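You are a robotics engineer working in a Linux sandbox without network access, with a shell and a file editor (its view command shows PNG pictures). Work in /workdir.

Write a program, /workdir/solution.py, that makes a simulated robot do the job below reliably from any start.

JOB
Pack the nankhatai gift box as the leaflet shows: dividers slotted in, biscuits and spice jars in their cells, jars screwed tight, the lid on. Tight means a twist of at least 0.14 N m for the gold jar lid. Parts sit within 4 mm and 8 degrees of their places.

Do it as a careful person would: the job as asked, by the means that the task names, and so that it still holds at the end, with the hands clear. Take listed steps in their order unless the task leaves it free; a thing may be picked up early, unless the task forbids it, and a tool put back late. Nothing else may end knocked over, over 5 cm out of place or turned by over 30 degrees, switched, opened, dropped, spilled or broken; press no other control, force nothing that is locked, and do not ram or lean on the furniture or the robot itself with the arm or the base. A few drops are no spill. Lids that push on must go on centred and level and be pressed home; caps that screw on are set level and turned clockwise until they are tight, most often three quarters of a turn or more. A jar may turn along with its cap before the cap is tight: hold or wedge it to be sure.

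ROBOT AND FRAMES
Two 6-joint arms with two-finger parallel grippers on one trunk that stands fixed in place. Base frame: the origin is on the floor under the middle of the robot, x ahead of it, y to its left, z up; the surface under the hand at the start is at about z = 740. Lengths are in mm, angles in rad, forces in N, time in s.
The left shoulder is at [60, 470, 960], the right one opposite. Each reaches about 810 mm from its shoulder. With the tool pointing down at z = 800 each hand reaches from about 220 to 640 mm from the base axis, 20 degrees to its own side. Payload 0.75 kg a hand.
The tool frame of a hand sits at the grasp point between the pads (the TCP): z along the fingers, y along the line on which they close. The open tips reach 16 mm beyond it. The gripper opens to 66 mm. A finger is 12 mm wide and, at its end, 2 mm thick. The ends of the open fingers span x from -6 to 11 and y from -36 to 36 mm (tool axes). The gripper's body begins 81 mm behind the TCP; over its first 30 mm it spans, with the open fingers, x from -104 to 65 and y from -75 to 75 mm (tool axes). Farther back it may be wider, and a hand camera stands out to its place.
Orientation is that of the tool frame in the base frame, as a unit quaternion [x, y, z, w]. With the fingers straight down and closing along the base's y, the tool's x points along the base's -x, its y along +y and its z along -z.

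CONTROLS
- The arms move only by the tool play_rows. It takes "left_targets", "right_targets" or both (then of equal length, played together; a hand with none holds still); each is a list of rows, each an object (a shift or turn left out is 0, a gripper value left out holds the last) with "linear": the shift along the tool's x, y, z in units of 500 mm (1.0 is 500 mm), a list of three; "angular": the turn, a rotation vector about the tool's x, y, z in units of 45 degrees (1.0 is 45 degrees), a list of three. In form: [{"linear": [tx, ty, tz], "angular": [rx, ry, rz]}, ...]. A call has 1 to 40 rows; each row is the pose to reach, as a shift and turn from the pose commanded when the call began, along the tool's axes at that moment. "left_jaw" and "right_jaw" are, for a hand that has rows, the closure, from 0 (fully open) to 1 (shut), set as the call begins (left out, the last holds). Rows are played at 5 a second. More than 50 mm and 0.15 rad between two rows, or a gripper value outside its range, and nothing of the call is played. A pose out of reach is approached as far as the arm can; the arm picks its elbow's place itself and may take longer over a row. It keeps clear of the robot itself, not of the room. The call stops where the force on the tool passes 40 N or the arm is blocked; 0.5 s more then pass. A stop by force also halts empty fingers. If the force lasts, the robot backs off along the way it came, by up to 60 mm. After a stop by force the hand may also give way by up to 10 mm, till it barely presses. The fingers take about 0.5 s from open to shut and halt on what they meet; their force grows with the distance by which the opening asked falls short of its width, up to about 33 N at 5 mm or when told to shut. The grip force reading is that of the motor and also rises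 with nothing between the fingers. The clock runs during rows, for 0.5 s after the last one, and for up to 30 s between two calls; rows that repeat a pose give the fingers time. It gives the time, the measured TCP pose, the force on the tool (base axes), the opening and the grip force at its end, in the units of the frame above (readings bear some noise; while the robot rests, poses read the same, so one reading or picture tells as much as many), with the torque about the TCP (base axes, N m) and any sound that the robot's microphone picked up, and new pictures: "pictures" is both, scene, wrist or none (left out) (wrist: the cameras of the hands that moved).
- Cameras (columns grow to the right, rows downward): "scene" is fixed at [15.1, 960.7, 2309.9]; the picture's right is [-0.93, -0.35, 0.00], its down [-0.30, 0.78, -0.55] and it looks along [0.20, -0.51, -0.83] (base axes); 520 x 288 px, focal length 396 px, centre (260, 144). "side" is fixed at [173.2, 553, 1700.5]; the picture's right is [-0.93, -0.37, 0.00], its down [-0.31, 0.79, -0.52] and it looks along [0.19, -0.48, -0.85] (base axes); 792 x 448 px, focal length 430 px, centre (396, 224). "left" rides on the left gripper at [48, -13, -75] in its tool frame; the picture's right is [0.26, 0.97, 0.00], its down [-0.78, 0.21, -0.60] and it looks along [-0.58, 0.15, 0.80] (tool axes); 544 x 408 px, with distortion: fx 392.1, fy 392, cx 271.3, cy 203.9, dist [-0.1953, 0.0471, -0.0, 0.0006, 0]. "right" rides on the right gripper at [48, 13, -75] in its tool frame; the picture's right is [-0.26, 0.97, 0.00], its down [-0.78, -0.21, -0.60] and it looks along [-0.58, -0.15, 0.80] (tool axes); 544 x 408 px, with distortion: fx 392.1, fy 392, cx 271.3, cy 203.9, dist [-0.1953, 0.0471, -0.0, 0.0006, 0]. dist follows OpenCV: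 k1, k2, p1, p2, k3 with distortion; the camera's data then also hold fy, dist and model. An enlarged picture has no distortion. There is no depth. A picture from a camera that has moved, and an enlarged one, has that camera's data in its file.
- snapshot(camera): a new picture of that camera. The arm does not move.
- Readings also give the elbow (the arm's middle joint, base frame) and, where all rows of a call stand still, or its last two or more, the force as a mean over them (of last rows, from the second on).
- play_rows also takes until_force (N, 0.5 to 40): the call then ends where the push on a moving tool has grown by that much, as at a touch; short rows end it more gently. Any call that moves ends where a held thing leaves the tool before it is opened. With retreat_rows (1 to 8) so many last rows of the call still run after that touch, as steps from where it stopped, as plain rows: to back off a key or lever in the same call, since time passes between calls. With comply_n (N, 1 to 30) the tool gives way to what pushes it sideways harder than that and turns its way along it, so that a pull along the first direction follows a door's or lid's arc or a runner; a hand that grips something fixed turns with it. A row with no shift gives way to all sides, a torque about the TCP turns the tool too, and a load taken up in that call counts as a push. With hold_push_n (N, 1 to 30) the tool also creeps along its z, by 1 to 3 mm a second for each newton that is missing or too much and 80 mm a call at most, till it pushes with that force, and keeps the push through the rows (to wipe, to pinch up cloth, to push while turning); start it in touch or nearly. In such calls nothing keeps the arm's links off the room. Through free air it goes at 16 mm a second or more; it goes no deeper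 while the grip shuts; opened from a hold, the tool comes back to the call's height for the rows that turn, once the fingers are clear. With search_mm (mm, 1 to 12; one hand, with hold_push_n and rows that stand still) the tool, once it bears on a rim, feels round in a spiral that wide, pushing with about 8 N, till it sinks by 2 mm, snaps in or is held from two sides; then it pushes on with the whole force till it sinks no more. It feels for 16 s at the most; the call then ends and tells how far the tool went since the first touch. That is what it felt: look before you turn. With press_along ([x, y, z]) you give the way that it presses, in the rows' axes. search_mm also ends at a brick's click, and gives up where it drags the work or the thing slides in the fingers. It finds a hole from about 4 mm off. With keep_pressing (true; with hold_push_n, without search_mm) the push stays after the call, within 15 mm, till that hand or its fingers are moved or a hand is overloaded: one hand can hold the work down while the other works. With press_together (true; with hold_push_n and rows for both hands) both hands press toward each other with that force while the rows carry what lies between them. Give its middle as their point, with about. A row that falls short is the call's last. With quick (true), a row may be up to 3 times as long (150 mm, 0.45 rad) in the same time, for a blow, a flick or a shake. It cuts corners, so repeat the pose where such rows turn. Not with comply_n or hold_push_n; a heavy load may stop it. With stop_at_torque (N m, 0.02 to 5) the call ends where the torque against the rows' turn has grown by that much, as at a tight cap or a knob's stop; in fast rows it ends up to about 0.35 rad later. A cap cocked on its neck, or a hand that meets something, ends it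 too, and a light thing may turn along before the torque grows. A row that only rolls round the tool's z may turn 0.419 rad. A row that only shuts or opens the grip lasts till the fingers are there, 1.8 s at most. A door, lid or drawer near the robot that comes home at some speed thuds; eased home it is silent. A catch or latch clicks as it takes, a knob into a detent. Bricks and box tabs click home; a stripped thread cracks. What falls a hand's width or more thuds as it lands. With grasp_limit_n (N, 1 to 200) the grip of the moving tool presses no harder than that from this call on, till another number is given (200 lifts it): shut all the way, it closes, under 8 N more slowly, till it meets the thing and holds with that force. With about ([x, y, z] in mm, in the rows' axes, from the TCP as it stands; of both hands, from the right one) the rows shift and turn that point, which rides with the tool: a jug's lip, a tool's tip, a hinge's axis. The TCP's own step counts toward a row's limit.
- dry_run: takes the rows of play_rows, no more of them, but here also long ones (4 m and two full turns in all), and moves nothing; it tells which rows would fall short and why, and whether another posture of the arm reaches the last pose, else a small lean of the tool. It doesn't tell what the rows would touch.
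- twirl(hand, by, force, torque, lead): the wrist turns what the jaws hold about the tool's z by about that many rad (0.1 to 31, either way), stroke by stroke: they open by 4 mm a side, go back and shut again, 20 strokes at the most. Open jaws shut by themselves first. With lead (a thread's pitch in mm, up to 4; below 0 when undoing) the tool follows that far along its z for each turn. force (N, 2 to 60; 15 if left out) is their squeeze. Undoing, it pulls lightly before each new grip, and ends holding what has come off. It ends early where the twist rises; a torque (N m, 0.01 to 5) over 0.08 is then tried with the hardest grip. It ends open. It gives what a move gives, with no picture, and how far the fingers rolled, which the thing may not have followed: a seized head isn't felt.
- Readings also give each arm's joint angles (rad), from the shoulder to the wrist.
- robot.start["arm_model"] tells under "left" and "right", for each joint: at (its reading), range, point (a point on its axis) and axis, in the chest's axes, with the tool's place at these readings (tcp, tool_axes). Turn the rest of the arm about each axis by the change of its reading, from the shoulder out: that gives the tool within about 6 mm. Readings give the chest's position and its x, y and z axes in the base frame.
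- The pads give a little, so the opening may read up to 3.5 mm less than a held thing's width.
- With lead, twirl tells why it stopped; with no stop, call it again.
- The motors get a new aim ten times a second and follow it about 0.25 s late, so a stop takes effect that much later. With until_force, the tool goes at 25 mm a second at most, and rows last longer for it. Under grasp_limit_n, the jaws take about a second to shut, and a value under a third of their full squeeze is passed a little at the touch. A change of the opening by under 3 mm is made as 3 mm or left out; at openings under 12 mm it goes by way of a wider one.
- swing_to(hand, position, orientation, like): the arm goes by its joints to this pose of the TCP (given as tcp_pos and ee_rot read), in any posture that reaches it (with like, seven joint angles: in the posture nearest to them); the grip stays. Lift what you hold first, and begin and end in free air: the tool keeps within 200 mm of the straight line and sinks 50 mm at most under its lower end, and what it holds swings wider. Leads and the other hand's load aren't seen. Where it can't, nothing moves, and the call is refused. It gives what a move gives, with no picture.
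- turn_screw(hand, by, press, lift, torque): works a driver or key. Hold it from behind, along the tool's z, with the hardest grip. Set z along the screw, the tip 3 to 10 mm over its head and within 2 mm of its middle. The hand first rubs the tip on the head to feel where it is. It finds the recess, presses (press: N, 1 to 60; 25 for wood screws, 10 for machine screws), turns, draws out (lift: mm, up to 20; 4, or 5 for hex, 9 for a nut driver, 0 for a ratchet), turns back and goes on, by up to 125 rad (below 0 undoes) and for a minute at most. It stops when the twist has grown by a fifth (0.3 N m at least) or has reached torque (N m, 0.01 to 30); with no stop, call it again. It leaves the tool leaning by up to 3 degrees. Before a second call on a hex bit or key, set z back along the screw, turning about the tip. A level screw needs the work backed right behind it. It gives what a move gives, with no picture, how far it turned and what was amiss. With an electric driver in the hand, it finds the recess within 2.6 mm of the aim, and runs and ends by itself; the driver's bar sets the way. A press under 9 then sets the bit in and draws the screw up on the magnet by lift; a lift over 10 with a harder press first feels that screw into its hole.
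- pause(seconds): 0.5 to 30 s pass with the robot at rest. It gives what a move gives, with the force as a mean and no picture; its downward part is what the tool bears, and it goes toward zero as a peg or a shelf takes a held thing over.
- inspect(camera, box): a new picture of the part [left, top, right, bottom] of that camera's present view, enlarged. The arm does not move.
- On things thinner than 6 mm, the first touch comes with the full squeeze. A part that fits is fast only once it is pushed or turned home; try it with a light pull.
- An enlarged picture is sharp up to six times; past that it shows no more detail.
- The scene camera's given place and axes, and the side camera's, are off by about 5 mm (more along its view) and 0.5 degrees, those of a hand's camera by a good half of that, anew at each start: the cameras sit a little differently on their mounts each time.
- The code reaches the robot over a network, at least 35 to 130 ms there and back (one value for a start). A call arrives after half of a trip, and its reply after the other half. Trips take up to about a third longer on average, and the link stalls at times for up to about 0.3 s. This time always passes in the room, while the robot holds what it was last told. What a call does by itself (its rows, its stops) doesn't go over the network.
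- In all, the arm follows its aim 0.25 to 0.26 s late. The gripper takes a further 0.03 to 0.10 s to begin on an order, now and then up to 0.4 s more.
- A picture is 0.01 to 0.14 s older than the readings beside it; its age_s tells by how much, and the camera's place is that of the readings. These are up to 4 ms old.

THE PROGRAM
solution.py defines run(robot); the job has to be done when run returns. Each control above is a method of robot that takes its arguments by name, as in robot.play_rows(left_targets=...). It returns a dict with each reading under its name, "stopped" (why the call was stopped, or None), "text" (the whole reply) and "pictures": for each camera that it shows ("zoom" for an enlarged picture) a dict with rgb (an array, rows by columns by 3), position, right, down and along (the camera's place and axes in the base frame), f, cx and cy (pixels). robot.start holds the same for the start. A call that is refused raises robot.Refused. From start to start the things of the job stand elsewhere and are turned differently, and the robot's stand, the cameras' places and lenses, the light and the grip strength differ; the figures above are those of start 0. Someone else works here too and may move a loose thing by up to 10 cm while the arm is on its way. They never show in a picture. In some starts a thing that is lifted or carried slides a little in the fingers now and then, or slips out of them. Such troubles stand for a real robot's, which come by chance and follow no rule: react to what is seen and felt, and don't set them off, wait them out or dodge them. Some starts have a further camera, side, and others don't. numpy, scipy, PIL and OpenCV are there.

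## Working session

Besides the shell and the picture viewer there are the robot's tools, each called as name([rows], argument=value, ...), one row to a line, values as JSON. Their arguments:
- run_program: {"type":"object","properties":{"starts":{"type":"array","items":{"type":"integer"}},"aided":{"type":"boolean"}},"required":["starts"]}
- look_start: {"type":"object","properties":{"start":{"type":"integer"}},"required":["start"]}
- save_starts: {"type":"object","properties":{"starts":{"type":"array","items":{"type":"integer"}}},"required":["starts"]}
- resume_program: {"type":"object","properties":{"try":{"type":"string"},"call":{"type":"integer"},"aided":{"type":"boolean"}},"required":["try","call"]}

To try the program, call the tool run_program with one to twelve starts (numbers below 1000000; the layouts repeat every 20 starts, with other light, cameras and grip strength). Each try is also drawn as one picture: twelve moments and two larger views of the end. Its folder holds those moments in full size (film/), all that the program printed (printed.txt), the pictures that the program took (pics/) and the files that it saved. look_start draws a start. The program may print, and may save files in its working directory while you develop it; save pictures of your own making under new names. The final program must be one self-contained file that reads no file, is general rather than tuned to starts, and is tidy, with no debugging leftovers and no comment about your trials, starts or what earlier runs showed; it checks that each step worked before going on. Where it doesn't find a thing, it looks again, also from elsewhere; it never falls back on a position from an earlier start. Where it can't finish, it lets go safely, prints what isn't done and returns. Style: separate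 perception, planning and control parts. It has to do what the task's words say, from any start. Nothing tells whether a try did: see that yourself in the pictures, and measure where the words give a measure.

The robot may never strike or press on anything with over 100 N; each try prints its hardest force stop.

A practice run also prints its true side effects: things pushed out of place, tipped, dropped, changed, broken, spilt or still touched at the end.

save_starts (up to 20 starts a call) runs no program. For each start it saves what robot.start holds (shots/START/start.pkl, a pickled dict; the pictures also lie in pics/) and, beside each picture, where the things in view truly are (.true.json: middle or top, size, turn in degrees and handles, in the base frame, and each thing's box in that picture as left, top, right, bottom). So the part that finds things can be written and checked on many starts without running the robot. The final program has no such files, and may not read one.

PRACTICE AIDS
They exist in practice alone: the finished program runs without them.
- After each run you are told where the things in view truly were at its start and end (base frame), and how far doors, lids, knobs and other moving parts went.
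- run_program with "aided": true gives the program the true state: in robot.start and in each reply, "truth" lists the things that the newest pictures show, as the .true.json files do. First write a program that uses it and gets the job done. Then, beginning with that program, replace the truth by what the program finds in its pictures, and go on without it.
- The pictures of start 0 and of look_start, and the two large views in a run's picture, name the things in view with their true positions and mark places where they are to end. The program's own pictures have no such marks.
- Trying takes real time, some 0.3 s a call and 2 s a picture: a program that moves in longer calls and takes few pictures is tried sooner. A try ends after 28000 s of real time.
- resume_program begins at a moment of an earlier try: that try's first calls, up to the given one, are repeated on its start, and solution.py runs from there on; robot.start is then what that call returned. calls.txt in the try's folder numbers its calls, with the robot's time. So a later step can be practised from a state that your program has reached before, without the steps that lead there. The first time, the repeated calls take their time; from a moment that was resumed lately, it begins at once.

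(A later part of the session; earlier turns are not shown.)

```bash
cd /workdir; cat src/f_*.py
```

```text
# =============================================================================
# Perception: what is known of the table, and what the leaflet asks for
# =============================================================================

@dataclass(eq=False)
class Step:
    """One thing to do. The leaflet orders the stages; within one, any order will do."""
    stage: int
    name: str
    kind: Kind              # of the part to put in; None where a jar is to be screwed tight
    place: np.ndarray       # the part's pose in the box
    jar: "Step" = None      # for a jar's lid: the step that packs the jar


def leaflet():
    def packing(stage, kind, x, y, yaw=0.0):
        return Step(stage, f"{kind.name} in its place", kind, flat_pose(x, y, BOX_FLOOR, yaw))

    columns, row = (-62.5, 0.0, 62.5), 57.5
    dividers = [packing(1, LONG_DIVIDER, 0, side * GROOVE_AT[1]) for side in (1, -1)]
    dividers += [packing(2, SHORT_DIVIDER, side * GROOVE_AT[0], 0, np.pi / 2) for side in (1, -1)]
    jars = [packing(3, kind, x, 0) for kind, x in zip((SAFFRON, PISTACHIO, CLOVE), columns)]
    caps = [Step(4, f"lid on the {jar.kind.name}", JAR_CAP, shifted(jar.place, CAP_SET_ON * EZ), jar) for jar in jars]
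    twists = [Step(5, f"{cap.jar.kind.name} screwed tight", None, cap.place, cap.jar) for cap in caps]
    biscuits = [packing(6, kind, x, side * row) for side in (1, -1)
                for kind, x in zip((COCOA, ROSE, CARDAMOM)[::side], columns)]
    return dividers + jars + caps + twists + biscuits + [packing(7, BOX_LID, 0, 0)]


STEPS = leaflet()
UPRIGHT_READING = flat_pose(0, 0, 0, -np.pi / 2)    # of the box's two like poses, the one nearer to this counts
# A jar that is still open and its loose lid have more leeway, for the jar is set right when it is screwed tight.
LEEWAY = {JAR: (11, 3, 20), CLOSED_JAR: (11, 3, 25), CAP: (7, 3, 13), TIGHT_JAR: (2.7, 3, 5.5), BISCUIT: (2.6, 3, 6)}
KINDS = [BOX_LID] + list(dict.fromkeys(step.kind for step in STEPS[:-1] if step.kind))


@dataclass(eq=False)
class Thing:
    kind: Kind
    pose: np.ndarray
    packed: Step = None     # the step that it has fulfilled
    shape: Shape = None     # a jar's shape tells how far its lid has come

    def __post_init__(self):
        self.shape = self.shape or self.kind.shape

    @property
    def middle(self):
        return apply(self.pose, self.shape.middle * EZ)

    @property
    def play(self):
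        """How far it may be from where it was packed, along and about its own axes."""
        return [1, 0.7, 2, 0.003, 0.03, 0.01] if self.shape in DIVIDERS else [1.5, 1.5, 0.1, 0.001, 0.001, 0.04]

    def blocks(self):
        return self.shape.blocks(self.pose)

    def covers(self, point, margin=0.0):
        return self.blocks()[0].aside(point) < margin


class Scene:
    """The box, the parts and what else stands on the table."""
    TABLE_BLOCK = Block(pose((600, 0, TABLE - 100)), np.array([600.0, 1200, 100]))
    UNKNOWN = Block(pose((600, 0, TABLE)), np.array([600.0, 1200, 85]))
    FARTHEST = 735.0    # no hand can take what lies farther ahead

    def __init__(self):
        self.box = None
        self.things = []
        self.traces = []    # where things were before they went missing
        self.misses = []    # the kinds and places of all things that weren't there on a closer look
        self.edges, self.fixtures = None, [self.UNKNOWN]

    def obstacles(self, *without):
        blocks = [block for thing in self.things if thing not in without for block in thing.blocks()]
        return [self.TABLE_BLOCK] + self.fixtures + blocks + ([] if self.box is None else box_blocks(self.box))

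    def loose(self, kind=None):
        return [thing for thing in self.things if not thing.packed and kind in (None, thing.kind)]

    def packed(self):
        return [thing for thing in self.things if thing.packed]

    def packed_for(self, step):
        return next((thing for thing in self.things if thing.packed is step), None)

    def is_done(self, step):
        thing = self.packed_for(step.jar or step)
        wanted = (CLOSED_JAR, TIGHT_JAR) if step.kind else (TIGHT_JAR,)
        return thing is not None and (not step.jar or thing.shape in wanted)

    def to_do(self):
        return [step for step in STEPS if not self.is_done(step)]

    def allows(self, step):
        """Whether all that the leaflet puts before this step is done."""
        return all(other.stage >= step.stage for other in self.to_do())

    def missing(self, kind):
        """How many things of this kind are neither known nor used up."""
        known = [thing for thing in self.things
                 if thing.kind is kind or kind is JAR_CAP and thing.shape in (CLOSED_JAR, TIGHT_JAR)]
        return sum(step.kind is kind for step in STEPS) - len(known)

    def in_box(self, thing):
        return inverse(self.box) @ thing.pose

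    def is_inside(self, thing):
        return np.all(abs(self.in_box(thing)[:2, 3]) < BOX_OUTER)

    def is_covered(self, jar):
        """Whether a loose lid hides this open jar."""
        return jar.shape is JAR and any(cap.shape is CAP and cap.covers(jar.middle) for cap in self.things)

    def place_for(self, step):
        """Where the step's part belongs, in the box's frame; a cap follows its jar."""
        jar = step.jar and self.packed_for(step.jar)
        return flat_pose(*self.in_box(jar)[:2, 3], step.place[2, 3]) if jar else step.place

    def move_box(self, seen):
        """Takes the box, with all that is in it, to where it has been seen."""
        box = flat_pose(*seen[:2, 3], TABLE, yaw_of(seen))
        for thing in self.things:
            if thing.packed or self.is_inside(thing):
                thing.pose = box @ self.in_box(thing)
        self.box = box

    def screens(self):
        return [block for thing in self.things for block in thing.shape.screens(thing.pose)]

    def screens_near(self, thing, *without):
        near = [other for other in self.things if other not in (thing, *without) and other.shape is not LID
                and other.covers(thing.middle, 120)]
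        walls_too = box_blocks(self.box)[1:] if thing.shape is not LID else []
        return [block for other in near for block in other.blocks()] + walls_too

    def outline(self, eye):
        """The outline of the box with the dividers that are in it."""
        out = box_outline(eye)
        for thing in self.packed():
            if thing.shape in DIVIDERS:
                out.include(thing.shape.outline, thing.packed.place, eye)
        return out

    def refit_box(self, picture, leeway=3.5, weakest=0.33):
        """Brings the box's pose up to date if the picture shows it within this leeway, and tells whether it does.

        One stretch of its walls looks much like another, so edges of both directions have to match.
        """
        fit = fit_outline([picture], self.outline, self.box, [5, 5, 1, 0.004, 0.004, 0.05], (20, 12, 6, 3, 2),
                          self.screens())
        is_seen = fit.good(0.45, 30) and fit.weakest >= weakest and norm((fit.pose - self.box)[:2, 3]) < leeway
        if is_seen:
            self.move_box(fit.pose)
        return is_seen

    def refit(self, thing, picture, spread, *without):
        """Brings a thing's pose up to date if the picture shows it clearly, and gives the fit."""
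        near, far = (fit_outline([picture], thing.shape.outline, thing.pose, spread, reaches,
                                 self.screens_near(thing, *without), axes=thing.pose[:3, :3])
                     for reaches in ((4, 2), (14, 8, 4, 2)))
        fit = far if far.merit > 1.25 * near.merit else near
        if thing.shape.is_clear(fit):
            thing.pose = squared_up(picture, fit.pose) if thing.shape is TIGHT_JAR else fit.pose
        return fit

    def refind(self, thing, pictures):
        """Brings a loose thing's pose up to date if the pictures show it about where it was, and tells whether so."""
        fit = fit_resting(pictures, thing.shape, flat_pose(*thing.middle, yaw_of(thing.pose)),
                          self.supports(thing.shape, thing.middle), self.screens_near(thing))
        is_there = thing.shape.is_clear(fit) and self.can_rest(thing.shape, fit.pose)
        if is_there:
            thing.pose = fit.pose
        return is_there

    def shows(self, picture, thing):
        """Whether the picture shows a packed thing's colour, and not that of what lies under it."""
        pixels = picture.project(apply(thing.pose, thing.shape.top * EZ + 8 * RADIAL))
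        seen = np.median(sample(picture.tones, pixels[None])[0], 0)
        under = thing.packed.jar.kind.colour if thing.packed.jar else EMPTY_CELL
        return picture.shows(pixels).all() and thing.kind.colour.likeness(seen) > under.likeness(seen)

    def misfit(self, thing, step):
        """How far the thing is from the step's place: aside, in height and in angle."""
        places, at = self.place_for(step) @ thing.shape.alike, self.in_box(thing)
        off = apply(at, thing.shape.middle * EZ) - apply(places[0], thing.shape.middle * EZ)
        askew = min(norm(difference(at, place)[3:]) for place in places) if thing.shape.turns < 24 else tilt_of(at)
        return np.array([norm(off[:2]), abs(off[2]), askew / DEG])

    def is_in_place(self, thing):
        return np.all(self.misfit(thing, thing.packed) < LEEWAY.get(thing.shape, (3.3, 3, 6)))

    def is_in_cell(self, thing, step):
        """Whether a part stands on the floor of its cell, so that a nudge will set it right."""
        return (thing.shape in (TIGHT_JAR, BISCUIT) and tilt_of(thing.pose) < 8 * DEG
                and np.all(self.misfit(thing, step) < (10, 4, 45)))

    def lose(self, thing):
        self.things.remove(thing)
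        self.traces.append(np.r_[thing.middle[:2], TABLE])
        self.misses.append((thing.kind, thing.middle))

    def is_vacant(self, point):
        tall = [block for block in self.fixtures if block.half[2] > MAT] + box_blocks(self.box)[1:]
        return (beyond_table(self.edges, point) < 0 and point[0] < self.FARTHEST
                and all(block.aside(point) > 10 for block in tall)
                and not any(thing.covers(point, 8) for thing in self.things))

    def supports(self, shape, point):
        """The heights of what a thing may stand on at this point."""
        if box_blocks(self.box)[0].aside(point) < 0:
            return [TABLE + BOX_FLOOR]
        aside = min((block.aside(point) for block in self.fixtures if block.half[2] < MAT), default=np.inf)
        return [TABLE] * bool(aside > -8) + [TABLE + MAT] * bool(aside < shape.solids[0][0][0] + 8)

    def can_rest(self, shape, at):
        """Whether a thing can lie at this pose; what seems to float or to be sunk is a thing of another kind."""
        supports = self.supports(shape, at[:3, 3])
        heaped = box_blocks(self.box)[0].aside(at[:3, 3]) < (LID_HALF[0] if shape is LID else 15)
        return min(supports) - 6 < at[2, 3] < max(supports) + 6 + JAR_TOP * heaped

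    def take_stock(self, pictures):
        """Finds the parts that are neither packed nor known already; the clearest sightings count first."""
        found = []
        for kind in filter(self.missing, KINDS):
            spots = [spot for spot in spots_of(kind, pictures)
                     if self.is_vacant(spot[:3, 3]) and clearest(pictures, spot[:3, 3], 1)]
            for spot in spots[:self.missing(kind) + 4]:
                point = spot[:3, 3]
                fit = fit_resting(clearest(pictures, point, 4), kind.shape, spot, self.supports(kind.shape, point),
                                  self.screens())
                doubts = sum(missed is kind and norm(place - point) < 25 for missed, place in self.misses)
                if fit.good(kind.shape.proof * (0.85 + 0.15 * doubts), 20) and self.can_rest(kind.shape, fit.pose):
                    found.append((fit.share / kind.shape.proof - 0.3 * doubts, Thing(kind, fit.pose)))
        for _, thing in sorted(found, key=lambda sighting: -sighting[0]):
            if self.missing(thing.kind) and self.is_vacant(thing.middle):
                self.things.append(thing)


def pinched(hold, planned):
    """The tool's pose on a thing once the pads have closed: square to it and midway."""
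    axis = unit(planned[:3, 1] * [1, 1, 0])
    rotation, pad = aligning(hold[:3, 1], axis) @ hold[:3, :3], apply(hold, PAD)
    return pose(pad - axis * (axis @ pad) - rotation @ PAD, rotation)


def refit_hold(picture, tool, shape, hold):
    """The tool's pose on what it holds, as the picture shows it. The thing may have slid or swung between the pads."""
    def fit(spread, reaches, swing=0 * EX):
        start = tool @ pose(PAD, turn(swing)) @ pose(-PAD) @ inverse(hold)
        return fit_outline([picture], shape.outline, tool @ inverse(hold), spread, reaches, (), start, tool[:3, :3])

    spin = 0.02 if shape is LID else 0.005
    swings = [0 * EX, 0.14 * EY, -0.14 * EY] + [0.07 * EZ, -0.07 * EZ] * (shape is LID)
    near = fit([0.6, 0.4, 0.4, 0.003, 0.003, spin], (4, 2))
    far = max((fit([4, 0.7, 4, 0.01, 0.1, 2 * spin], (14, 8, 4, 2), swing) for swing in swings),
              key=lambda candidate: candidate.merit)
    best = far if far.merit > 1.4 * near.merit and far.share > 0.78 else near
    return inverse(best.pose) @ tool if best.good(0.5, 12) else hold
```

```bash
cd /workdir; cat src/g_*.py
```

```text
# =============================================================================
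# Planning: grips, and what a pose of the hand costs
# =============================================================================

@dataclass
class Grip:
    """How a part is held and put in its place."""
    tips: float         # height of the fingertips over the part's foot
    width: float        # of the part between the pads
    opening: float      # of the hand on its way to the part
    release: float      # the opening that lets it go
    force: float
    entry: float = 21   # the height over its place at which it may first touch something
    press: float = 0    # the push that seats it
    slack: float = 4    # how high over its place it may seem to be when it is seated
    doubt: float = 0    # how much higher it is still let go, because it may have taken hold of what is under it
    hover: float = 36   # the height over its place at which it is lined up
    drop: float = 0     # the height over its place to which it is lowered without pressing
    offsets: tuple = (0,)
    lifts: tuple = (0,)
    yaws: tuple = (0,)
    leans: tuple = (0,)


DIVIDER_GRIP = Grip(9, 2.5, 20, 14, 200, press=8, slack=6.5, offsets=(0, -15, 15, -41, 41, -73, 73), lifts=(0, 4),
                    leans=np.r_[-21:-15:3, -15:-9:2, -9:9:3, 9:15:2, 15:22:3] * DEG)
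SHOULDER_GRIP = Grip(23, 46, 64, 53, 20, press=1.5)
GRIPS = {LONG: DIVIDER_GRIP, SHORT: DIVIDER_GRIP, CLOSED_JAR: SHOULDER_GRIP,
         JAR: Grip(19, 46, 64, 53, 20, slack=8, drop=4),
         TIGHT_JAR: Grip(39, 42, 54, 54, 200, press=1.5, yaws=(0, np.pi / 4)),
         CAP: Grip(3, 42, 60, 52, 200, entry=6.5, press=2.5, slack=2, doubt=2.4, hover=24, drop=2),
         BISCUIT: Grip(11.5, 49, 62, 53, 4, slack=13, drop=9),
         LID: Grip(60, 24, 45, 45, 200, press=18, slack=3, hover=60, yaws=np.arange(0, 180, 15) * DEG)}
WALL_GRIP = Grip(BOX_RIM - 12, 8, 20, 18, 25)
GRIPS_IN_CELL = {JAR: replace(SHOULDER_GRIP, opening=53), BISCUIT: Grip(23, 43.5, 54, 52, 4)}
TWIST_GRIP = Grip(41.5, 42, 54, 54, 200, press=1)
ROLL_LIMIT = 2.85
JOINT_MARGINS = np.array([0.1, 0.035, 0.33, 0.1, 0.1, 0.1])
WEDGE_TURN = 23 * DEG       # how far a jar turns before its corners wedge in its cell
TILTS = np.arange(-36, 37, 6) * DEG

HAND_BODY = np.vstack([block.faces(16) for block in (
    Block(pose((56, 0, -83)), np.array([9, 28, 10])), Block(pose((0, 0, -93)), np.array([28, 72, 12])),
    Block(pose((-67, 0, -119)), np.array([37, 35, 16])), Block(pose((0, 0, -170)), np.array([42, 42, 30])))])


def hand_points(opening):
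    levels = (16, 12, 8, 3, -3, -10, -18, -28, -38, -50, -70)
    return np.vstack([finger_points(opening, sign, levels, 4) for sign in (-1, 1)] + [HAND_BODY])


def hold_at(tips, yaw, tilt):
    """Tool poses with the fingers' ends over these points, tilted about the line on which they close."""
    rotation = rot_z(yaw) @ rot_y(-tilt) @ TOOL_DOWN
    rise = PAD_HALF * (np.cos(tilt) + abs(np.sin(tilt)))
    return pose(tips + np.multiply.outer(rise, EZ) - rotation @ PAD, rotation)


def strain(model, tools):
    """A hand does fine work best upright and with its elbow well bent; out of reach costs infinity."""
    q = model.joints(tools)
    low, high = model.kinematics.limits.T
    cost = (tilt_of(tools) / (22 * DEG)) ** 2 + (np.maximum(1.0 - q[..., 2], 0) / 0.27) ** 2 + 0.02 * q[..., 5] ** 2
    return np.where(np.all((q > low + JOINT_MARGINS) & (q < high - JOINT_MARGINS), -1), cost, np.inf)


def clearances(tools, points, blocks):
    """The least distance of these points of the tool from each block that is near, for each pose."""
    placed = apply_each(tools, points)
    near = [block for block in blocks if block.distance(tools[:, :3, 3]).min() < norm(points).max() + 30]
    return np.stack([block.distance(placed).min(-1) for block in near] + [np.full(len(tools), 99.0)], -1)


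def effort(model, tools, opening, blocks, room=5.0):
    """The strain of each pose, and more where the hand has less than this room."""
    cost = strain(model, tools)
    worth = cost < cost.min() + 12
    if blocks and worth.any():
        lack = np.maximum(room - clearances(tools[worth], hand_points(opening), blocks), 0)
        cost[worth] += ((lack / (0.5 * room)) ** 2).sum(-1)
    return np.where(worth, cost, np.inf)


# =============================================================================
# Planning: where to look from, and the way there
# =============================================================================

ROW_TURN = 0.11
SIGHT = unit(np.array([0, -0.27, 1]))   # in the camera's axes: the part of the picture that the fingers leave free


def heading(model, point):
    away = point - model.kinematics.shoulder
    return np.arctan2(away[1], away[0])


def viewpoint(model, blocks, target, distance, out=0, aside=0, roll=0, facing=None):
    """The tool pose nearest to these wishes (in degrees) from which the camera has the target in view."""
    outward = rot_z(heading(model, target))
    wish = ((outward if facing is None else rot_z(facing))
            @ rot_y(-out * DEG) @ rot_x(aside * DEG) @ rot_z(roll * DEG) @ TOOL_DOWN)
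    more_out, farther = grid(range(0, 60, 4), (1, 1.1, 1.2, 1.35, 1.5, 1.8, 2.2)).T
    rotation = outward @ rot_y(-more_out * DEG) @ outward.T @ wish
    seen = apply(model.mount, np.outer(distance * farther, SIGHT))
    tools = pose(target - np.einsum("nij,nj->ni", rotation, seen), rotation)
    cost = (more_out / 15 + 4 * (farther - 1) + 1e-3 * strain(model, tools) + 2 * (model.joints(tools)[:, 2] < 0.5)
            + np.maximum(25 - clearances(tools, hand_points(66), blocks).min(-1), 0))
    return tools[cost.argmin()] if cost.min() < 20 else None


def line(model, a, b, step):
    """Joint angles along the straight way between two true poses."""
    change = difference(b, a)
    count = int(np.ceil(max(norm(change[:3]) / step, norm(change[3:]) / ROW_TURN, 1e-3)))
    return [model.joints(nudged(a, change * k / count)) for k in range(1, count + 1)]


def sweep(kinematics, a, b, step=35.0, angle=ROW_TURN):
    """Joint angles along the straight way between two sets of joint angles."""
    change = np.diff(kinematics.forward(np.linspace(a, b, 21)), axis=0)
    shift, turned = norm(change[:, :3, 3]).max(), norm(change[:, :3, :3].reshape(-1, 9)).max() / np.sqrt(2)
    return list(np.linspace(a, b, 1 + int(np.ceil(20 * max(shift / step, turned / angle, 1e-3))))[1:])


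def route(model, start, target, points, blocks):
    """Joint angles of a way up, across and down on which these points of the tool keep clear."""
    far = norm(target[:2, 3] - start[:2, 3]) > 120
    ways = []
    for floor in np.arange(72 if far else 0, 260, 18) + TABLE:
        up, over = (shifted(tool, max(0, floor - apply(tool, points)[:, 2].min()) * EZ) for tool in (start, target))
        across = sweep(model.kinematics, model.joints(up), model.joints(over))
        room = clearances(model.tool(np.array([model.joints(up)] + across)), points, blocks).min()
        ways.append((min(room, 12) - 0.01 * floor, up, over, across))
        if room > 12:
            break
    _, up, over, across = max(ways, key=lambda way: way[0])
    rise = line(model, start, up, 25) + [model.joints(up)] if up[2, 3] > start[2, 3] + 1 else []
    fall = [model.joints(over)] + line(model, over, target, 15) if over[2, 3] > target[2, 3] + 1 else []
    return rise + across + fall


# =============================================================================
# Planning: how to take a part and how to put it in
# =============================================================================

@dataclass
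class Option:
    """The ways in which one hand can take a part: as it will hold it, as it takes it, and what that costs."""
    model: HandModel
    holds: np.ndarray
    grasps: np.ndarray
    costs: np.ndarray


def grip_for(scene, thing):
    """In the box the hand opens less, and its fingers have to stay over the dividers."""
    grip = GRIPS[thing.shape]
    if not scene.is_inside(thing):
        return grip
    if thing.shape in GRIPS_IN_CELL and scene.in_box(thing)[2, 3] < BOX_FLOOR + 4:
        return GRIPS_IN_CELL[thing.shape]
    return replace(grip, opening=grip.release)


def take_option(model, scene, thing, roughly=False):
    """A divider at the edge of reach may be taken by a hand that leans; it straightens as it comes free.

    The deeper such a grip, the more it binds the divider in its holder.
    """
    grip, blocks = grip_for(scene, thing), [] if roughly else scene.obstacles(thing)
    offset, lift, yaw, tilt = grid(grip.offsets, grip.lifts, grip.yaws, TILTS).T
    holds = hold_at(np.outer(offset, EX) + np.outer(grip.tips + lift, EZ), yaw, tilt)
    leans, pivot = np.array(grip.leans, float), pose((grip.tips + PAD_HALF) * EZ)
    changes = (pivot @ pose(rotation=rot_x(leans)) @ inverse(pivot))[:, None] @ thing.shape.alike
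    grasps = changes.reshape(-1, 4, 4) @ holds[:, None]
    binding = np.outer(1 - lift / 10, np.repeat(leans / (4 * DEG), thing.shape.turns) ** 2)
    costs = (effort(model, thing.pose @ grasps, grip.opening, blocks) + binding
             + ((offset / 70) ** 2 + lift / 3)[:, None])
    keep = np.isfinite(costs.min(1))
    return Option(model, holds[keep], grasps[np.arange(len(holds)), costs.argmin(1)][keep], costs.min(1)[keep])


def choose_thing(models, scene, step):
    """The loose part for this step: one that lies amiss in the box, else the easiest to take."""
    def cost(thing):
        options = [take_option(model, scene, thing) for model in models]
        amiss = norm((scene.in_box(thing) - step.place)[:2, 3]) / 100 - 100 if scene.is_inside(thing) else 0
        return min(option.costs.min(initial=np.inf) for option in options) + amiss
    return min(scene.loose(step.kind), key=cost, default=None)


def placing_effort(model, scene, thing, step, holds):
    grip = GRIPS[thing.shape]
    tools = scene.box @ shifted(scene.place_for(step), grip.drop * EZ) @ thing.shape.alike @ holds[:, None]
    return effort(model, tools, grip.release, scene.obstacles(thing), room=3.5)


def plan_grasp(model, scene, thing, step):
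    """The cost of the best way for this hand to pack the thing, and the tool's pose on the thing."""
    option = take_option(model, scene, thing)
    if not len(option.costs):
        return np.inf, None
    costs = option.costs + placing_effort(model, scene, thing, step, option.holds).min(1)
    return costs.min(), option.grasps[costs.argmin()]


def plan_place(model, scene, thing, step, hold):
    """The cost of the best way to put in the thing as it is held, and its pose in the box then."""
    costs = placing_effort(model, scene, thing, step, hold[None])[0]
    return costs.min(), scene.place_for(step) @ thing.shape.alike[costs.argmin()]


def upright(model, tips, roll):
    """The upright tool pose with the fingers' ends round this point and the wrist rolled to this angle."""
    tool = model.tool(np.r_[model.joints(hold_at(tips, 0.0, 0.0))[:5], roll])
    return hold_at(tips, yaw_of(tool @ pose(rotation=TOOL_DOWN)), 0.0)


def twist_costs(model, boxes, step):
    return 2 * strain(model, pose((boxes @ step.place)[..., :3, 3] + PAD[2] * EZ, TOOL_DOWN))


# =============================================================================
# Planning: where to slide the box so that the hands reach into it
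# =============================================================================

class BoxMap:
    """The places (x, y, yaw) to which the box can be slid, and the shortest way to each that keeps clear."""
    AXES = np.arange(270, 700, 10), np.arange(-250, 251, 5), np.arange(-180, 180, 10) * DEG
    STRIDE = np.array([10, 5, 17])

    def __init__(self, scene):
        self.start = np.r_[scene.box[:2, 3], yaw_of(scene.box)]
        cells = grid(*self.AXES)
        overhang = beyond_table(scene.edges, cells) + 100
        room = self.room(scene, cells)
        first = (norm(cells[:, :2] - self.start[:2]) + 100 * abs(wrapped(cells[:, 2] - self.start[2]))).argmin()
        usable = (room > min(5, room[first] - 2)) & (overhang < max(30, overhang[first] + 1))
        self.cells, room, overhang = cells[usable], room[usable], overhang[usable]
        number = np.where(usable, np.cumsum(usable) - 1, -1)
        nodes = np.pad(number.reshape([len(axis) for axis in self.AXES]), [(1, 1), (1, 1), (0, 0)], constant_values=-1)
        links = []
        for move in grid(*[(-1, 0, 1)] * 3):
            other = np.roll(nodes, move.astype(int), (0, 1, 2))
            a, b = (side[(nodes >= 0) & (other >= 0)] for side in (nodes, other))
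            links.append([norm(move * self.STRIDE) * (1 + np.maximum(14 - room[b], 0) / 4), a, b])
        length, a, b = np.concatenate(links, 1)
        graph = sparse.csr_matrix((length, (a.astype(int), b.astype(int))), (len(room), len(room)))
        length, self.previous = sparse.csgraph.dijkstra(graph, indices=number[first], return_predecessors=True)
        self.goals = np.flatnonzero(np.isfinite(length) & (room > 9) & (self.cells[:, 0] < 560)
                                    & ((room < 16) | (self.cells[:, 1] % 20 == 0)))
        self.places = flat_pose(*self.cells[self.goals, :2].T, TABLE, self.cells[self.goals, 2])
        self.drawback = ((np.maximum(overhang, 0) / 50) ** 2 + length / 800)[self.goals]

    @staticmethod
    def room(scene, cells):
        """The distance of the box's foot from everything else, at each of these places."""
        corner, step = np.array([100.0, -420.0]), 2.0
        spots = np.stack(np.broadcast_arrays(*np.ogrid[100:860:step, -420:420:step], TABLE), -1)
        blocks = scene.fixtures + [thing.blocks()[0] for thing in scene.loose() if not scene.is_inside(thing)]
        free = np.min([block.aside(spots) for block in blocks] + [np.full(spots.shape[:2], 99.0)], 0)
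        foot = box_blocks(np.eye(4))[0].faces(15)
        foot = foot[(foot[:, 2] < 1) & np.any(abs(foot[:, :2]) > BOX_FOOT - 1, 1)]
        room, rotations = np.inf, rot_z(cells[:, 2])[:, :2]
        for point in foot:
            x, y = np.rint((cells[:, :2] + rotations @ point - corner) / step).astype(int).T
            room = np.minimum(room, free[x, y])
        return room

    def path(self, goal):
        """Poses of the box on its way to one of the places."""
        nodes = [self.goals[goal]]
        while self.previous[nodes[-1]] >= 0:
            nodes.append(self.previous[nodes[-1]])
        way = np.vstack([self.start, self.cells[nodes[-2::-1] or nodes]])
        way[:, 2] = np.unwrap(way[:, 2])
        for _ in range(2):
            way[1:-1] = (way[:-2] + 2 * way[1:-1] + way[2:]) / 4
        return flat_pose(way[:, 0], way[:, 1], TABLE, way[:, 2])


def step_costs(models, scene, step, boxes, options=None):
    """What a step would cost with the box at each of these places."""
    if step.kind is None:
        return np.min([twist_costs(model, boxes, step) for model in models], 0)
    if options is None:
        options = [take_option(model, scene, thing, True) for model in models for thing in scene.loose(step.kind)]
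    least = min((option.costs.min(initial=np.inf) for option in options), default=np.inf)
    places = step.place @ step.kind.shape.alike[::1 + step.kind.shape.turns // 12]
    best, tried = np.full(len(boxes), np.inf), set()
    for option in sorted(options, key=lambda option: option.costs.min(initial=np.inf)):
        for hold, cost in zip(option.holds, option.costs):
            key = (option.model, hold.tobytes())
            if cost < least + 2.5 and key not in tried:
                tried.add(key)
                best = np.minimum(best, cost - least + strain(option.model, boxes[:, None] @ (places @ hold)).min(1))
    return best


def easiest_step(models, scene):
    """Of the steps that the leaflet allows now, the one that suits the box's place best."""
    return min(filter(scene.allows, scene.to_do()),
               key=lambda step: step_costs(models, scene, step, scene.box[None])[0])


def wall_holds():
    holds = []
    for axis, normal, along in walls():
        offset, yaw, tilt = grid(range(-72, 73, 12), np.array([0.5, -0.5] if axis == 0 else [0, 1]) * np.pi,
                                 np.array([-20, 0, 20]) * DEG).T
        middle = normal * (BOX_OUTER[axis] + BOX_INNER[axis]) / 2 + WALL_GRIP.tips * EZ
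        holds.append(hold_at(middle + np.outer(offset, along), yaw, tilt))
    return np.concatenate(holds)


@dataclass
class Slide:
    model: HandModel
    hold: np.ndarray    # the tool's pose on the box's wall
    path: np.ndarray    # the box's poses


def plan_slide(models, free_models, scene, step, options=None):
    """A slide of the box that eases this step and the next ones by enough to be worth it, or None."""
    if step_costs(models, scene, step, scene.box[None], options)[0] < 0.8:
        return None
    box_map = BoxMap(scene)
    boxes = np.concatenate([box_map.places, scene.box[None]])
    costs = np.minimum(step_costs(models, scene, step, boxes, options), 30 + norm(boxes[:, :2, 3]) / 50)
    for count, later in enumerate([other for other in scene.to_do() if other is not step][:6], 1):
        costs += 0.8 ** count * np.minimum(step_costs(models, scene, later, boxes), 2.5)
    gain = costs[-1] - costs[:-1] - box_map.drawback - 0.8
    yaws = box_map.cells[box_map.goals, 2]
    goals = [goal for yaw in np.unique(yaws) for goal in np.argsort(-gain * (yaws == yaw))[:4]
             if gain[goal] > 0 and yaws[goal] == yaw]
    holds, slides = wall_holds(), []
    for model in free_models if goals else ():
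        first = effort(model, scene.box @ holds, WALL_GRIP.opening, scene.obstacles(), room=4.0)
        best = np.argsort(first)[:60]
        for goal in goals:
            path = box_map.path(goal)
            tools = path @ holds[best, None]
            jumps = abs(np.diff(model.joints(tools)[..., 5], axis=1)).max(1) > 1
            worth = gain[goal] - 0.25 * (first[best] + strain(model, tools).max(1)) - 99 * jumps
            slides += [(worth[k], Slide(model, holds[best[k]], path)) for k in np.argsort(-worth)[:3] if worth[k] > 0]
    outside = scene.fixtures + [block for thing in scene.loose() if not scene.is_inside(thing)
                                for block in thing.blocks()]
    for _, slide in sorted(slides, key=lambda slide: -slide[0]):
        if clearances(slide.path @ slide.hold, hand_points(WALL_GRIP.opening), outside).min() > 4:
            return slide
    return None
```

```bash
cd /workdir; cat src/h_*.py; cat src/dev.py
```

```text
# =============================================================================
# Control: one arm
# =============================================================================

class Trouble(Exception):
    """Something is not as it should be, so the step has to be begun anew."""


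class Blocked(Trouble):
    """The force on a hand has passed its limit."""


@dataclass
class Load:
    thing: Thing
    grip: Grip
    hold: np.ndarray    # the tool's pose on the thing
    origin: np.ndarray  # where the thing was taken from


class Arm:
    """Moves one hand to true poses, making up for the sag and the friction of its joints."""
    OPEN = 66.0
    STICKINESS = 0.8
    STIFFNESS = np.array([180, 180, 180, 20, 20, 7])
    REVERSAL = np.array([0.7, 0.7, 1.5, 2, 2, 2]) / 1000
    ROLL = np.eye(6)[5]

    def __init__(self, robot, side):
        self.robot, self.side, self.other = robot, side, None
        self.kinematics = Kinematics(robot.start, side)
        self.load = None
        self.read(robot.start)
        self.model = HandModel(self.kinematics, self.reading, robot.start["pictures"][side])
        self.rest = pose((300, 450 * np.sign(self.kinematics.shoulder[1]), 1000), TOOL_DOWN)
        self.cast = np.zeros(3, np.float32)
        self.drag = np.zeros(6)
        self.command = self.joints + self.lag(self.joints, self.drag)

    def read(self, reply):
        self.reading = pose(reply[self.side + "_tcp_pos"],
                            Rotation.from_quat(reply[self.side + "_ee_rot"]).as_matrix())
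        self.joints = self.kinematics.inverse(self.reading)
        self.gap = reply[self.side + "_finger_gap"]
        self.torque = np.array(reply[self.side + "_torque"])
        if self.load:
            self.load.thing.pose = self.tool @ inverse(self.load.hold)

    def call(self, targets, opening=None, **options):
        options[self.side + "_targets"] = [{"linear": (step[:3, 3] / 500).tolist(),
                                            "angular": (rotvec(step) / (np.pi / 4)).tolist()} for step in targets]
        if opening is not None:
            options[self.side + "_jaw"] = float(np.clip(1 - opening / self.OPEN, 0, 1))
        try:
            reply = self.robot.play_rows(**options)
        except self.robot.Refused as refusal:
            raise Trouble(f"the {self.side} arm refused to move: {refusal}") from refusal
        self.read(reply)
        self.other.read(reply)
        if reply["stopped"]:
            self.command = self.joints.copy()
            raise (Blocked if "force" in reply["stopped"] else Trouble)(reply["stopped"])

    @property
    def tool(self):
        return self.model.tool(self.joints)

    def lag(self, q, drag):
        """Command less reading for each joint; drag is +1 or -1 by the way that it last moved."""
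        upper, fore = np.sin(q[1] + self.kinematics.crank), np.sin(q[1] + q[2])
        hand = 0.2 * (fore * np.cos(q[4]) + np.cos(q[1] + q[2]) * np.sin(q[4]) * np.cos(q[3]))
        sag = np.array([0, -14 * upper - 12 * fore - 29 * hand, -7 * fore + 4 * hand, 0, -13 * hand, 0])
        friction = np.array([2.2, 8 + 9 * abs(upper) + 5 * hand, 5.4, 2.8, 3.2, 2.2])
        return (sag + drag * friction * self.STICKINESS) / 1000

    def play(self, commands, opening=None, hold=1):
        """Sends joint commands as rows."""
        rows = [self.command]
        for command in commands:
            rows += sweep(self.kinematics, rows[-1], command, 46.0, 0.14)
        rows = np.array(rows[1:] + rows[-1:] * hold)
        for part in np.array_split(rows, np.ceil(len(rows) / 40)):
            self.call(inverse(self.kinematics.forward(self.command)) @ self.kinematics.forward(part), opening)
            self.command = part[-1]

    def follow(self, path, touch=False, **options):
        """Plays a path of joint angles. With touch, a lag at its end counts as contact, not as drift."""
        before, commands = self.joints, []
        for previous, q in zip([self.joints] + path, path):
            self.drag = np.clip(self.drag + (q - previous) / self.REVERSAL, -1, 1)
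            commands.append(q + self.lag(q, self.drag))
        self.play(commands, **options)
        if not touch:
            self.settle(before)

    def settle(self, before):
        """Takes the arm's place in free air as the new base of the friction model."""
        sag = self.lag(self.joints, 0)
        held = np.clip((self.command - self.joints - sag) / (self.lag(self.joints, 1) - sag), -1, 1)
        self.drag = np.where(abs(self.joints - before) > 0.003, self.drag, held)
        self.command = self.joints + self.lag(self.joints, self.drag)

    def move(self, target, step=8.0, **options):
        self.follow(line(self.model, self.tool, target, step), **options)

    def reach(self, target):
        """Moves to the target, and once more if the hand has come to rest beside it, unless something bears it."""
        for _ in range(3):
            before = self.joints
            self.move(target, step=5, touch=True)
            miss = (self.tool - target)[:3, 3]
            if miss[2] > 7:
                break
            self.settle(before)
            if norm(miss * [1, 1, 0.4]) < 1.1:
                break

    def wiggle(self, target):
        """Circles round the target, so that an edge that has caught can find its way."""
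        ways = np.vstack([1.2 * RADIAL[::6], 2.2 * RADIAL[::6], [0 * EX]])
        self.follow(list(self.model.joints(shifted(target, ways))), touch=True)

    def rise(self, height):
        self.move(shifted(self.tool, height * EZ), step=6.0)

    def press(self, target, force, roll=0.0):
        """Bears down on what the hand touches, straight over the target, and rolls the wrist on by this much."""
        over = shifted(target, (self.tool - target)[2, 3] * EZ)
        q, lower = self.model.joints(shifted(over, np.outer([0, -3], EZ)))
        self.drag = np.clip(self.drag + (lower - q) / self.REVERSAL, -1, 1)
        heights = self.kinematics.forward(q + 1e-3 * np.eye(7, 6))[:, 2, 3]
        command = q + self.lag(q, self.drag) - force * (heights[:6] - heights[6]) / self.STIFFNESS
        self.play([np.r_[command[:5], self.command[5] + roll]], hold=2)

    def relax(self):
        """Stops pushing, so that the hand won't spring away when it lets go."""
        self.drag = np.zeros(6)
        self.play([self.joints + self.lag(self.joints, 0)])

    def shut(self, grip):
        self.call([np.eye(4)], 0, grasp_limit_n=grip.force)
        if not self.holds(grip):
            raise Trouble(f"the {self.side} hand has shut to {self.gap} mm instead of {grip.width} mm")

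    def holds(self, grip):
        return max(grip.width - 4.5, 0.3 * grip.width) < self.gap < grip.width + 2

    def open(self, opening):
        self.load = None
        self.call([np.eye(4)], opening)

    def picture(self):
        shot = self.robot.snapshot(camera=self.side)["pictures"][self.side]
        picture = Picture(shot, self.tool @ self.model.mount, self.cast)
        for sign in (-1, 1):
            picture.hide(apply(self.tool, finger_points(self.gap, sign)))
        return picture

    def twist(self):
        """The clockwise torque that the wrist puts on what it holds, beyond its own friction."""
        return (self.STIFFNESS[5] * (self.command[5] - self.joints[5] - 0.008) + self.torque[2] - 0.03) / 2


# ---- development aids
import pickle, time, os, sys, builtins, functools
np.set_printoptions(precision=1,suppress=True,linewidth=200)
def fmt(d): return '['+' '.join('%.1f'%v for v in np.r_[d[:3],d[3:]/DEG])+']'
class D: steps=0; dz=np.zeros(3); truth=None; n=0; f=None; last=None; tag=[]; fits=[]; npic=0; t=0
_print=print
def log(*a): D.log.write(' '.join(str(x) for x in a)+'\n'); D.log.flush()
def print(*a): _print(*a); log('***',*a)
class Log:
    def __init__(s,robot): s._r=robot; s.start=robot.start; s.Refused=robot.Refused
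    def __getattr__(s,n):
        def f(**kw):
            r=getattr(s._r,n)(**kw); D.n+=1; D.t=r.get('t',D.t)
            if 't' in r: D.last=r
            if 'truth' in r: D.truth=r['truth']
            extra=[l for l in r['text'].split('\n') if not l.startswith(('left_','right_','t:','chest','pictures','truth','taken','left joints','right joints'))]
            extra=[l for l in extra if not l.startswith('stops so far')]
            if r['stopped'] or extra: log('   !!',D.n,r['stopped'],extra)
            return r
        return f
def _named():
    g={k:v for k,v in globals().items() if isinstance(v,(Kind,Shape,Grip,type)) and getattr(v,'__module__',None)==Kind.__module__}
    g.update({'STEP%d'%i:s for i,s in enumerate(STEPS)}); return g
def dumps(o):
    import io; names={id(v):k for k,v in _named().items()}; f=io.BytesIO()
    p=type('P',(pickle.Pickler,),{'persistent_id':lambda s,o:'robot' if isinstance(o,Log) else names.get(id(o))})(f); p.dump(o); return f.getvalue()
def loads(b,robot=None):
    import io; g=_named(); g['robot']=robot
    return type('U',(pickle.Unpickler,),{'persistent_load':lambda s,p:g[p]})(io.BytesIO(b)).load()
def wrap(owner,name,after=None,before=None):
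    raw=owner[name] if isinstance(owner,dict) else owner.__dict__[name]; static=isinstance(raw,staticmethod); fn=raw.__func__ if static else raw
    def w(*a,**k):
        D.tag.append(name)
        try:
            b=before(*a,**k) if before else None
            r=fn(*a,**k)
        finally: D.tag.pop()
        if after: after(r,b,*a,**k)
        return r
    if isinstance(owner,dict): owner[name]=w
    else: setattr(owner,name,staticmethod(w) if static else w)
G=globals()
def _pic(p,_,arm):
    D.npic+=1; q=dict(rgb=cv2.imencode('.jpg',p.rgb.astype(np.uint8),[1,97,cv2.IMWRITE_JPEG_SAMPLING_FACTOR,cv2.IMWRITE_JPEG_SAMPLING_FACTOR_444])[1].tobytes(),f=p.focal[0],fy=p.focal[1],cx=p.centre[0]+.5,cy=p.centre[1]+.5,dist=p.dist)
    pickle.dump((D.npic,'/'.join(D.tag),arm.side,q,p.camera,arm.cast.copy(),arm.tool,arm.gap,dumps((D.packer.scene,arm.load))),D.f); D.f.flush()
    if D.truth: pickle.dump((D.npic,D.truth),D.tf); D.tf.flush()
D.all=[]
def _fit(r,*a,**k): D.all.append(r); D.fit=r
def fs(): return '%d/%d'%(D.fit.matched,D.fit.seen)
def install():
    Packer.PATIENCE=10
    work=Packer.work
    def _work(s):
        try: work(s)
        except Exception:
            import traceback; D.steps>LIMIT or print(traceback.format_exc()); raise
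    Packer.work=_work
    wrap(Arm,'picture',_pic); wrap(G,'fit_outline',_fit)
    for n in ('look_closely','find_box','measure','check_box','grasp','lift','nudge','put','line_up','survey','follow_traces','recover','tighten'): wrap(Scout if n in Scout.__dict__ else Packer,n)
    wrap(G,'fit_box',lambda r,*a: setattr(D,'fit',r or D.fit))
    wrap(Scout,'sight_box',lambda r,_,s,arm,c,v: log('  p%d sight'%D.npic,arm.side,fs(),r is not None,'cost %.0f'%c.cost))
    wrap(G,'search_box',lambda r,*a: log('  p%d search_box'%D.npic,r and ('%d/%d'%(r.matched,r.seen),r.pose[:3,3],round(yaw_of(r.pose)/DEG))))
    wrap(G,'fit_resting',lambda r,_,ps,shape,spot,*a: 'take_stock' in D.tag or log('  p%d resting %d/%d'%(D.npic,r.matched,r.seen),fmt(difference(r.pose@pose(shape.middle*EZ),spot)),'z %.1f'%r.pose[2,3]))
    wrap(Scene,'take_stock',lambda r,b,s,p: log('  p%d stock'%D.npic,[(t.kind.name[:6],*t.pose[:3,3].round().astype(int).tolist(),round(tilt_of(t.pose)/DEG)) for t in s.things if t not in b],'missing',[k.name for k in KINDS if s.missing(k)]),lambda s,p:list(s.things))
    wrap(Scene,'refit_box',lambda r,b,s,*a,**k: log('  p%d box'%D.npic,fs(),'w%.2f'%D.fit.weakest,fmt(difference(D.fit.pose,b)),'' if r else 'BAD'),lambda s,*a,**k:s.box)
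    def _refit(r,b,s,t,*a):
        f='%d/%d'%(r.matched,r.seen); bad='' if t.shape.is_clear(r) else 'BAD'
        if t.packed:
            at=inverse(s.box)@(r.pose if bad else t.pose); d=min((difference(at,p) for p in s.place_for(t.packed)@t.shape.alike),key=lambda d:norm(d[3:]))
            log('    p%d in box'%D.npic,t.kind.name,f,fmt(d),'moved',(r.pose-b)[:2,3],bad,'' if s.is_in_place(t) else 'OFF')
        else: log('  p%d refit'%D.npic,t.kind.name,f,fmt(difference(r.pose if bad else t.pose,b)),bad)
    wrap(Scene,'refit',_refit,lambda s,t,*a:t.pose)
    wrap(G,'refit_hold',lambda r,_,p,tool,shape,hold: log('  p%d held'%D.npic,*['%d/%d'%(f.matched,f.seen) for f in D.all],fmt(difference(inverse(r),inverse(hold))),'BAD' if r is hold else ''),lambda *a: D.all.clear())
    wrap(Arm,'move',lambda r,_,arm,T,*a,**k: set(D.tag)&{'lower','grasp','lift','nudge','tighten','slide_box'} and log('     move c%d'%D.n,fmt(difference(arm.tool,T)),'e%.2f'%arm.joints[2],'tilt %.0f'%(tilt_of(T)/DEG),'gap',arm.gap))
    def _press(r,b,arm,T,f,roll=0):
        if roll: D.dz=(arm.tool-T)[:3,3]; D.gap=arm.gap
        else: log('     press',f,fmt(difference(arm.tool,T)),D.last[arm.side+'_ft_force'])
    wrap(Arm,'press',_press)
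    def _follow(r,b,arm,path,touch=False,**k): D.ff.append((arm.side,'/'.join(D.tag),touch,arm.load and arm.load.thing.kind.name,b,np.array(path[-3:]),D.cmd,D.drag,arm.joints.copy()))
    def _play(r,b,arm,*a,**k): D.cmd,D.drag=arm.command.copy(),arm.drag.copy()
    D.ff=[]; wrap(Arm,'play',_play); wrap(Arm,'follow',_follow,lambda arm,*a,**k:(arm.joints.copy(),arm.command.copy(),arm.drag.copy()))
    wrap(Arm,'wiggle',lambda r,b,arm,T: log('     wiggle',fmt(difference(arm.tool,T))))
    wrap(Arm,'shut',lambda r,b,arm,g: log('     shut c%d'%D.n,arm.gap,fmt(difference(arm.tool,b))),lambda arm,g:arm.tool)
    wrap(Arm,'twist',lambda r,_,arm: D.fits.append('%.0f'%(r*100)))
    def _stroke(r,b,s,arm,axis): log('     stroke',r,D.dz,'q%.2f'%arm.joints[5],'gap',arm.gap,':',' '.join(D.fits)); D.fits.clear()
    wrap(Packer,'stroke',_stroke)
    wrap(Packer,'lower',lambda r,_,arm,place: log('  lower %.1f'%r,fmt(difference(arm.tool@inverse(arm.load.hold),place))))
    wrap(Packer,'slide_box',None,lambda s,arm,sl: log('SLIDE',arm.side,sl.path[0][:2,3],round(yaw_of(sl.path[0])/DEG),'->',sl.path[-1][:2,3],round(yaw_of(sl.path[-1])/DEG),len(sl.path)))
    def _do(s,step):
        D.steps=getattr(D,'steps',0)+1
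        if D.steps>LIMIT: raise RuntimeError('limit')
        pickle.dump((D.n,D.npic,dumps(s)),D.ck); D.ck.flush(); log('STEP',STEPS.index(step),step.name,'call',D.n,'t %.0f'%D.t,'real %.0f'%(time.time()-D.t0))
    wrap(Packer,'do',None,_do)
    wrap(Scout,'locate',None,lambda s,arm,t: log('  locate',arm.side,t.kind.name,t.pose[:3,3]))
    def _init(r,_,s,robot):
        D.packer=s
        if RESUME:
            f=open('/workdir/runs/%s/ck.pkl'%RESUME[0],'rb')
            while D.n!=RESUME[1]: D.n,D.npic,b=pickle.load(f)
            s.__dict__.update(loads(b,robot).__dict__); s.explore=lambda:None; del s.__dict__['explore']; Scout.explore=lambda s:None
    wrap(Scout,'__init__',_init)
LIMIT=999
RESUME=None
_run=run
def run(robot):
    D.f=open('pics.pkl','wb'); D.ck=open('ck.pkl','wb'); D.tf=open('truth.pkl','wb'); D.log=open('dev.txt','w'); D.t0=time.time(); install()
    if RESUME:
        st=pickle.load(open('/workdir/shots/0/start.pkl','rb')); robot.start.setdefault('arm_model',st['arm_model']); robot.start['pictures']=st['pictures']
    try: _run(Log(robot))
    finally: pickle.dump(D.ff,open('ff.pkl','wb'))
    log('END calls',D.n,'pics',D.npic,'t %.0f'%D.t,'real %.0f'%(time.time()-D.t0))
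```

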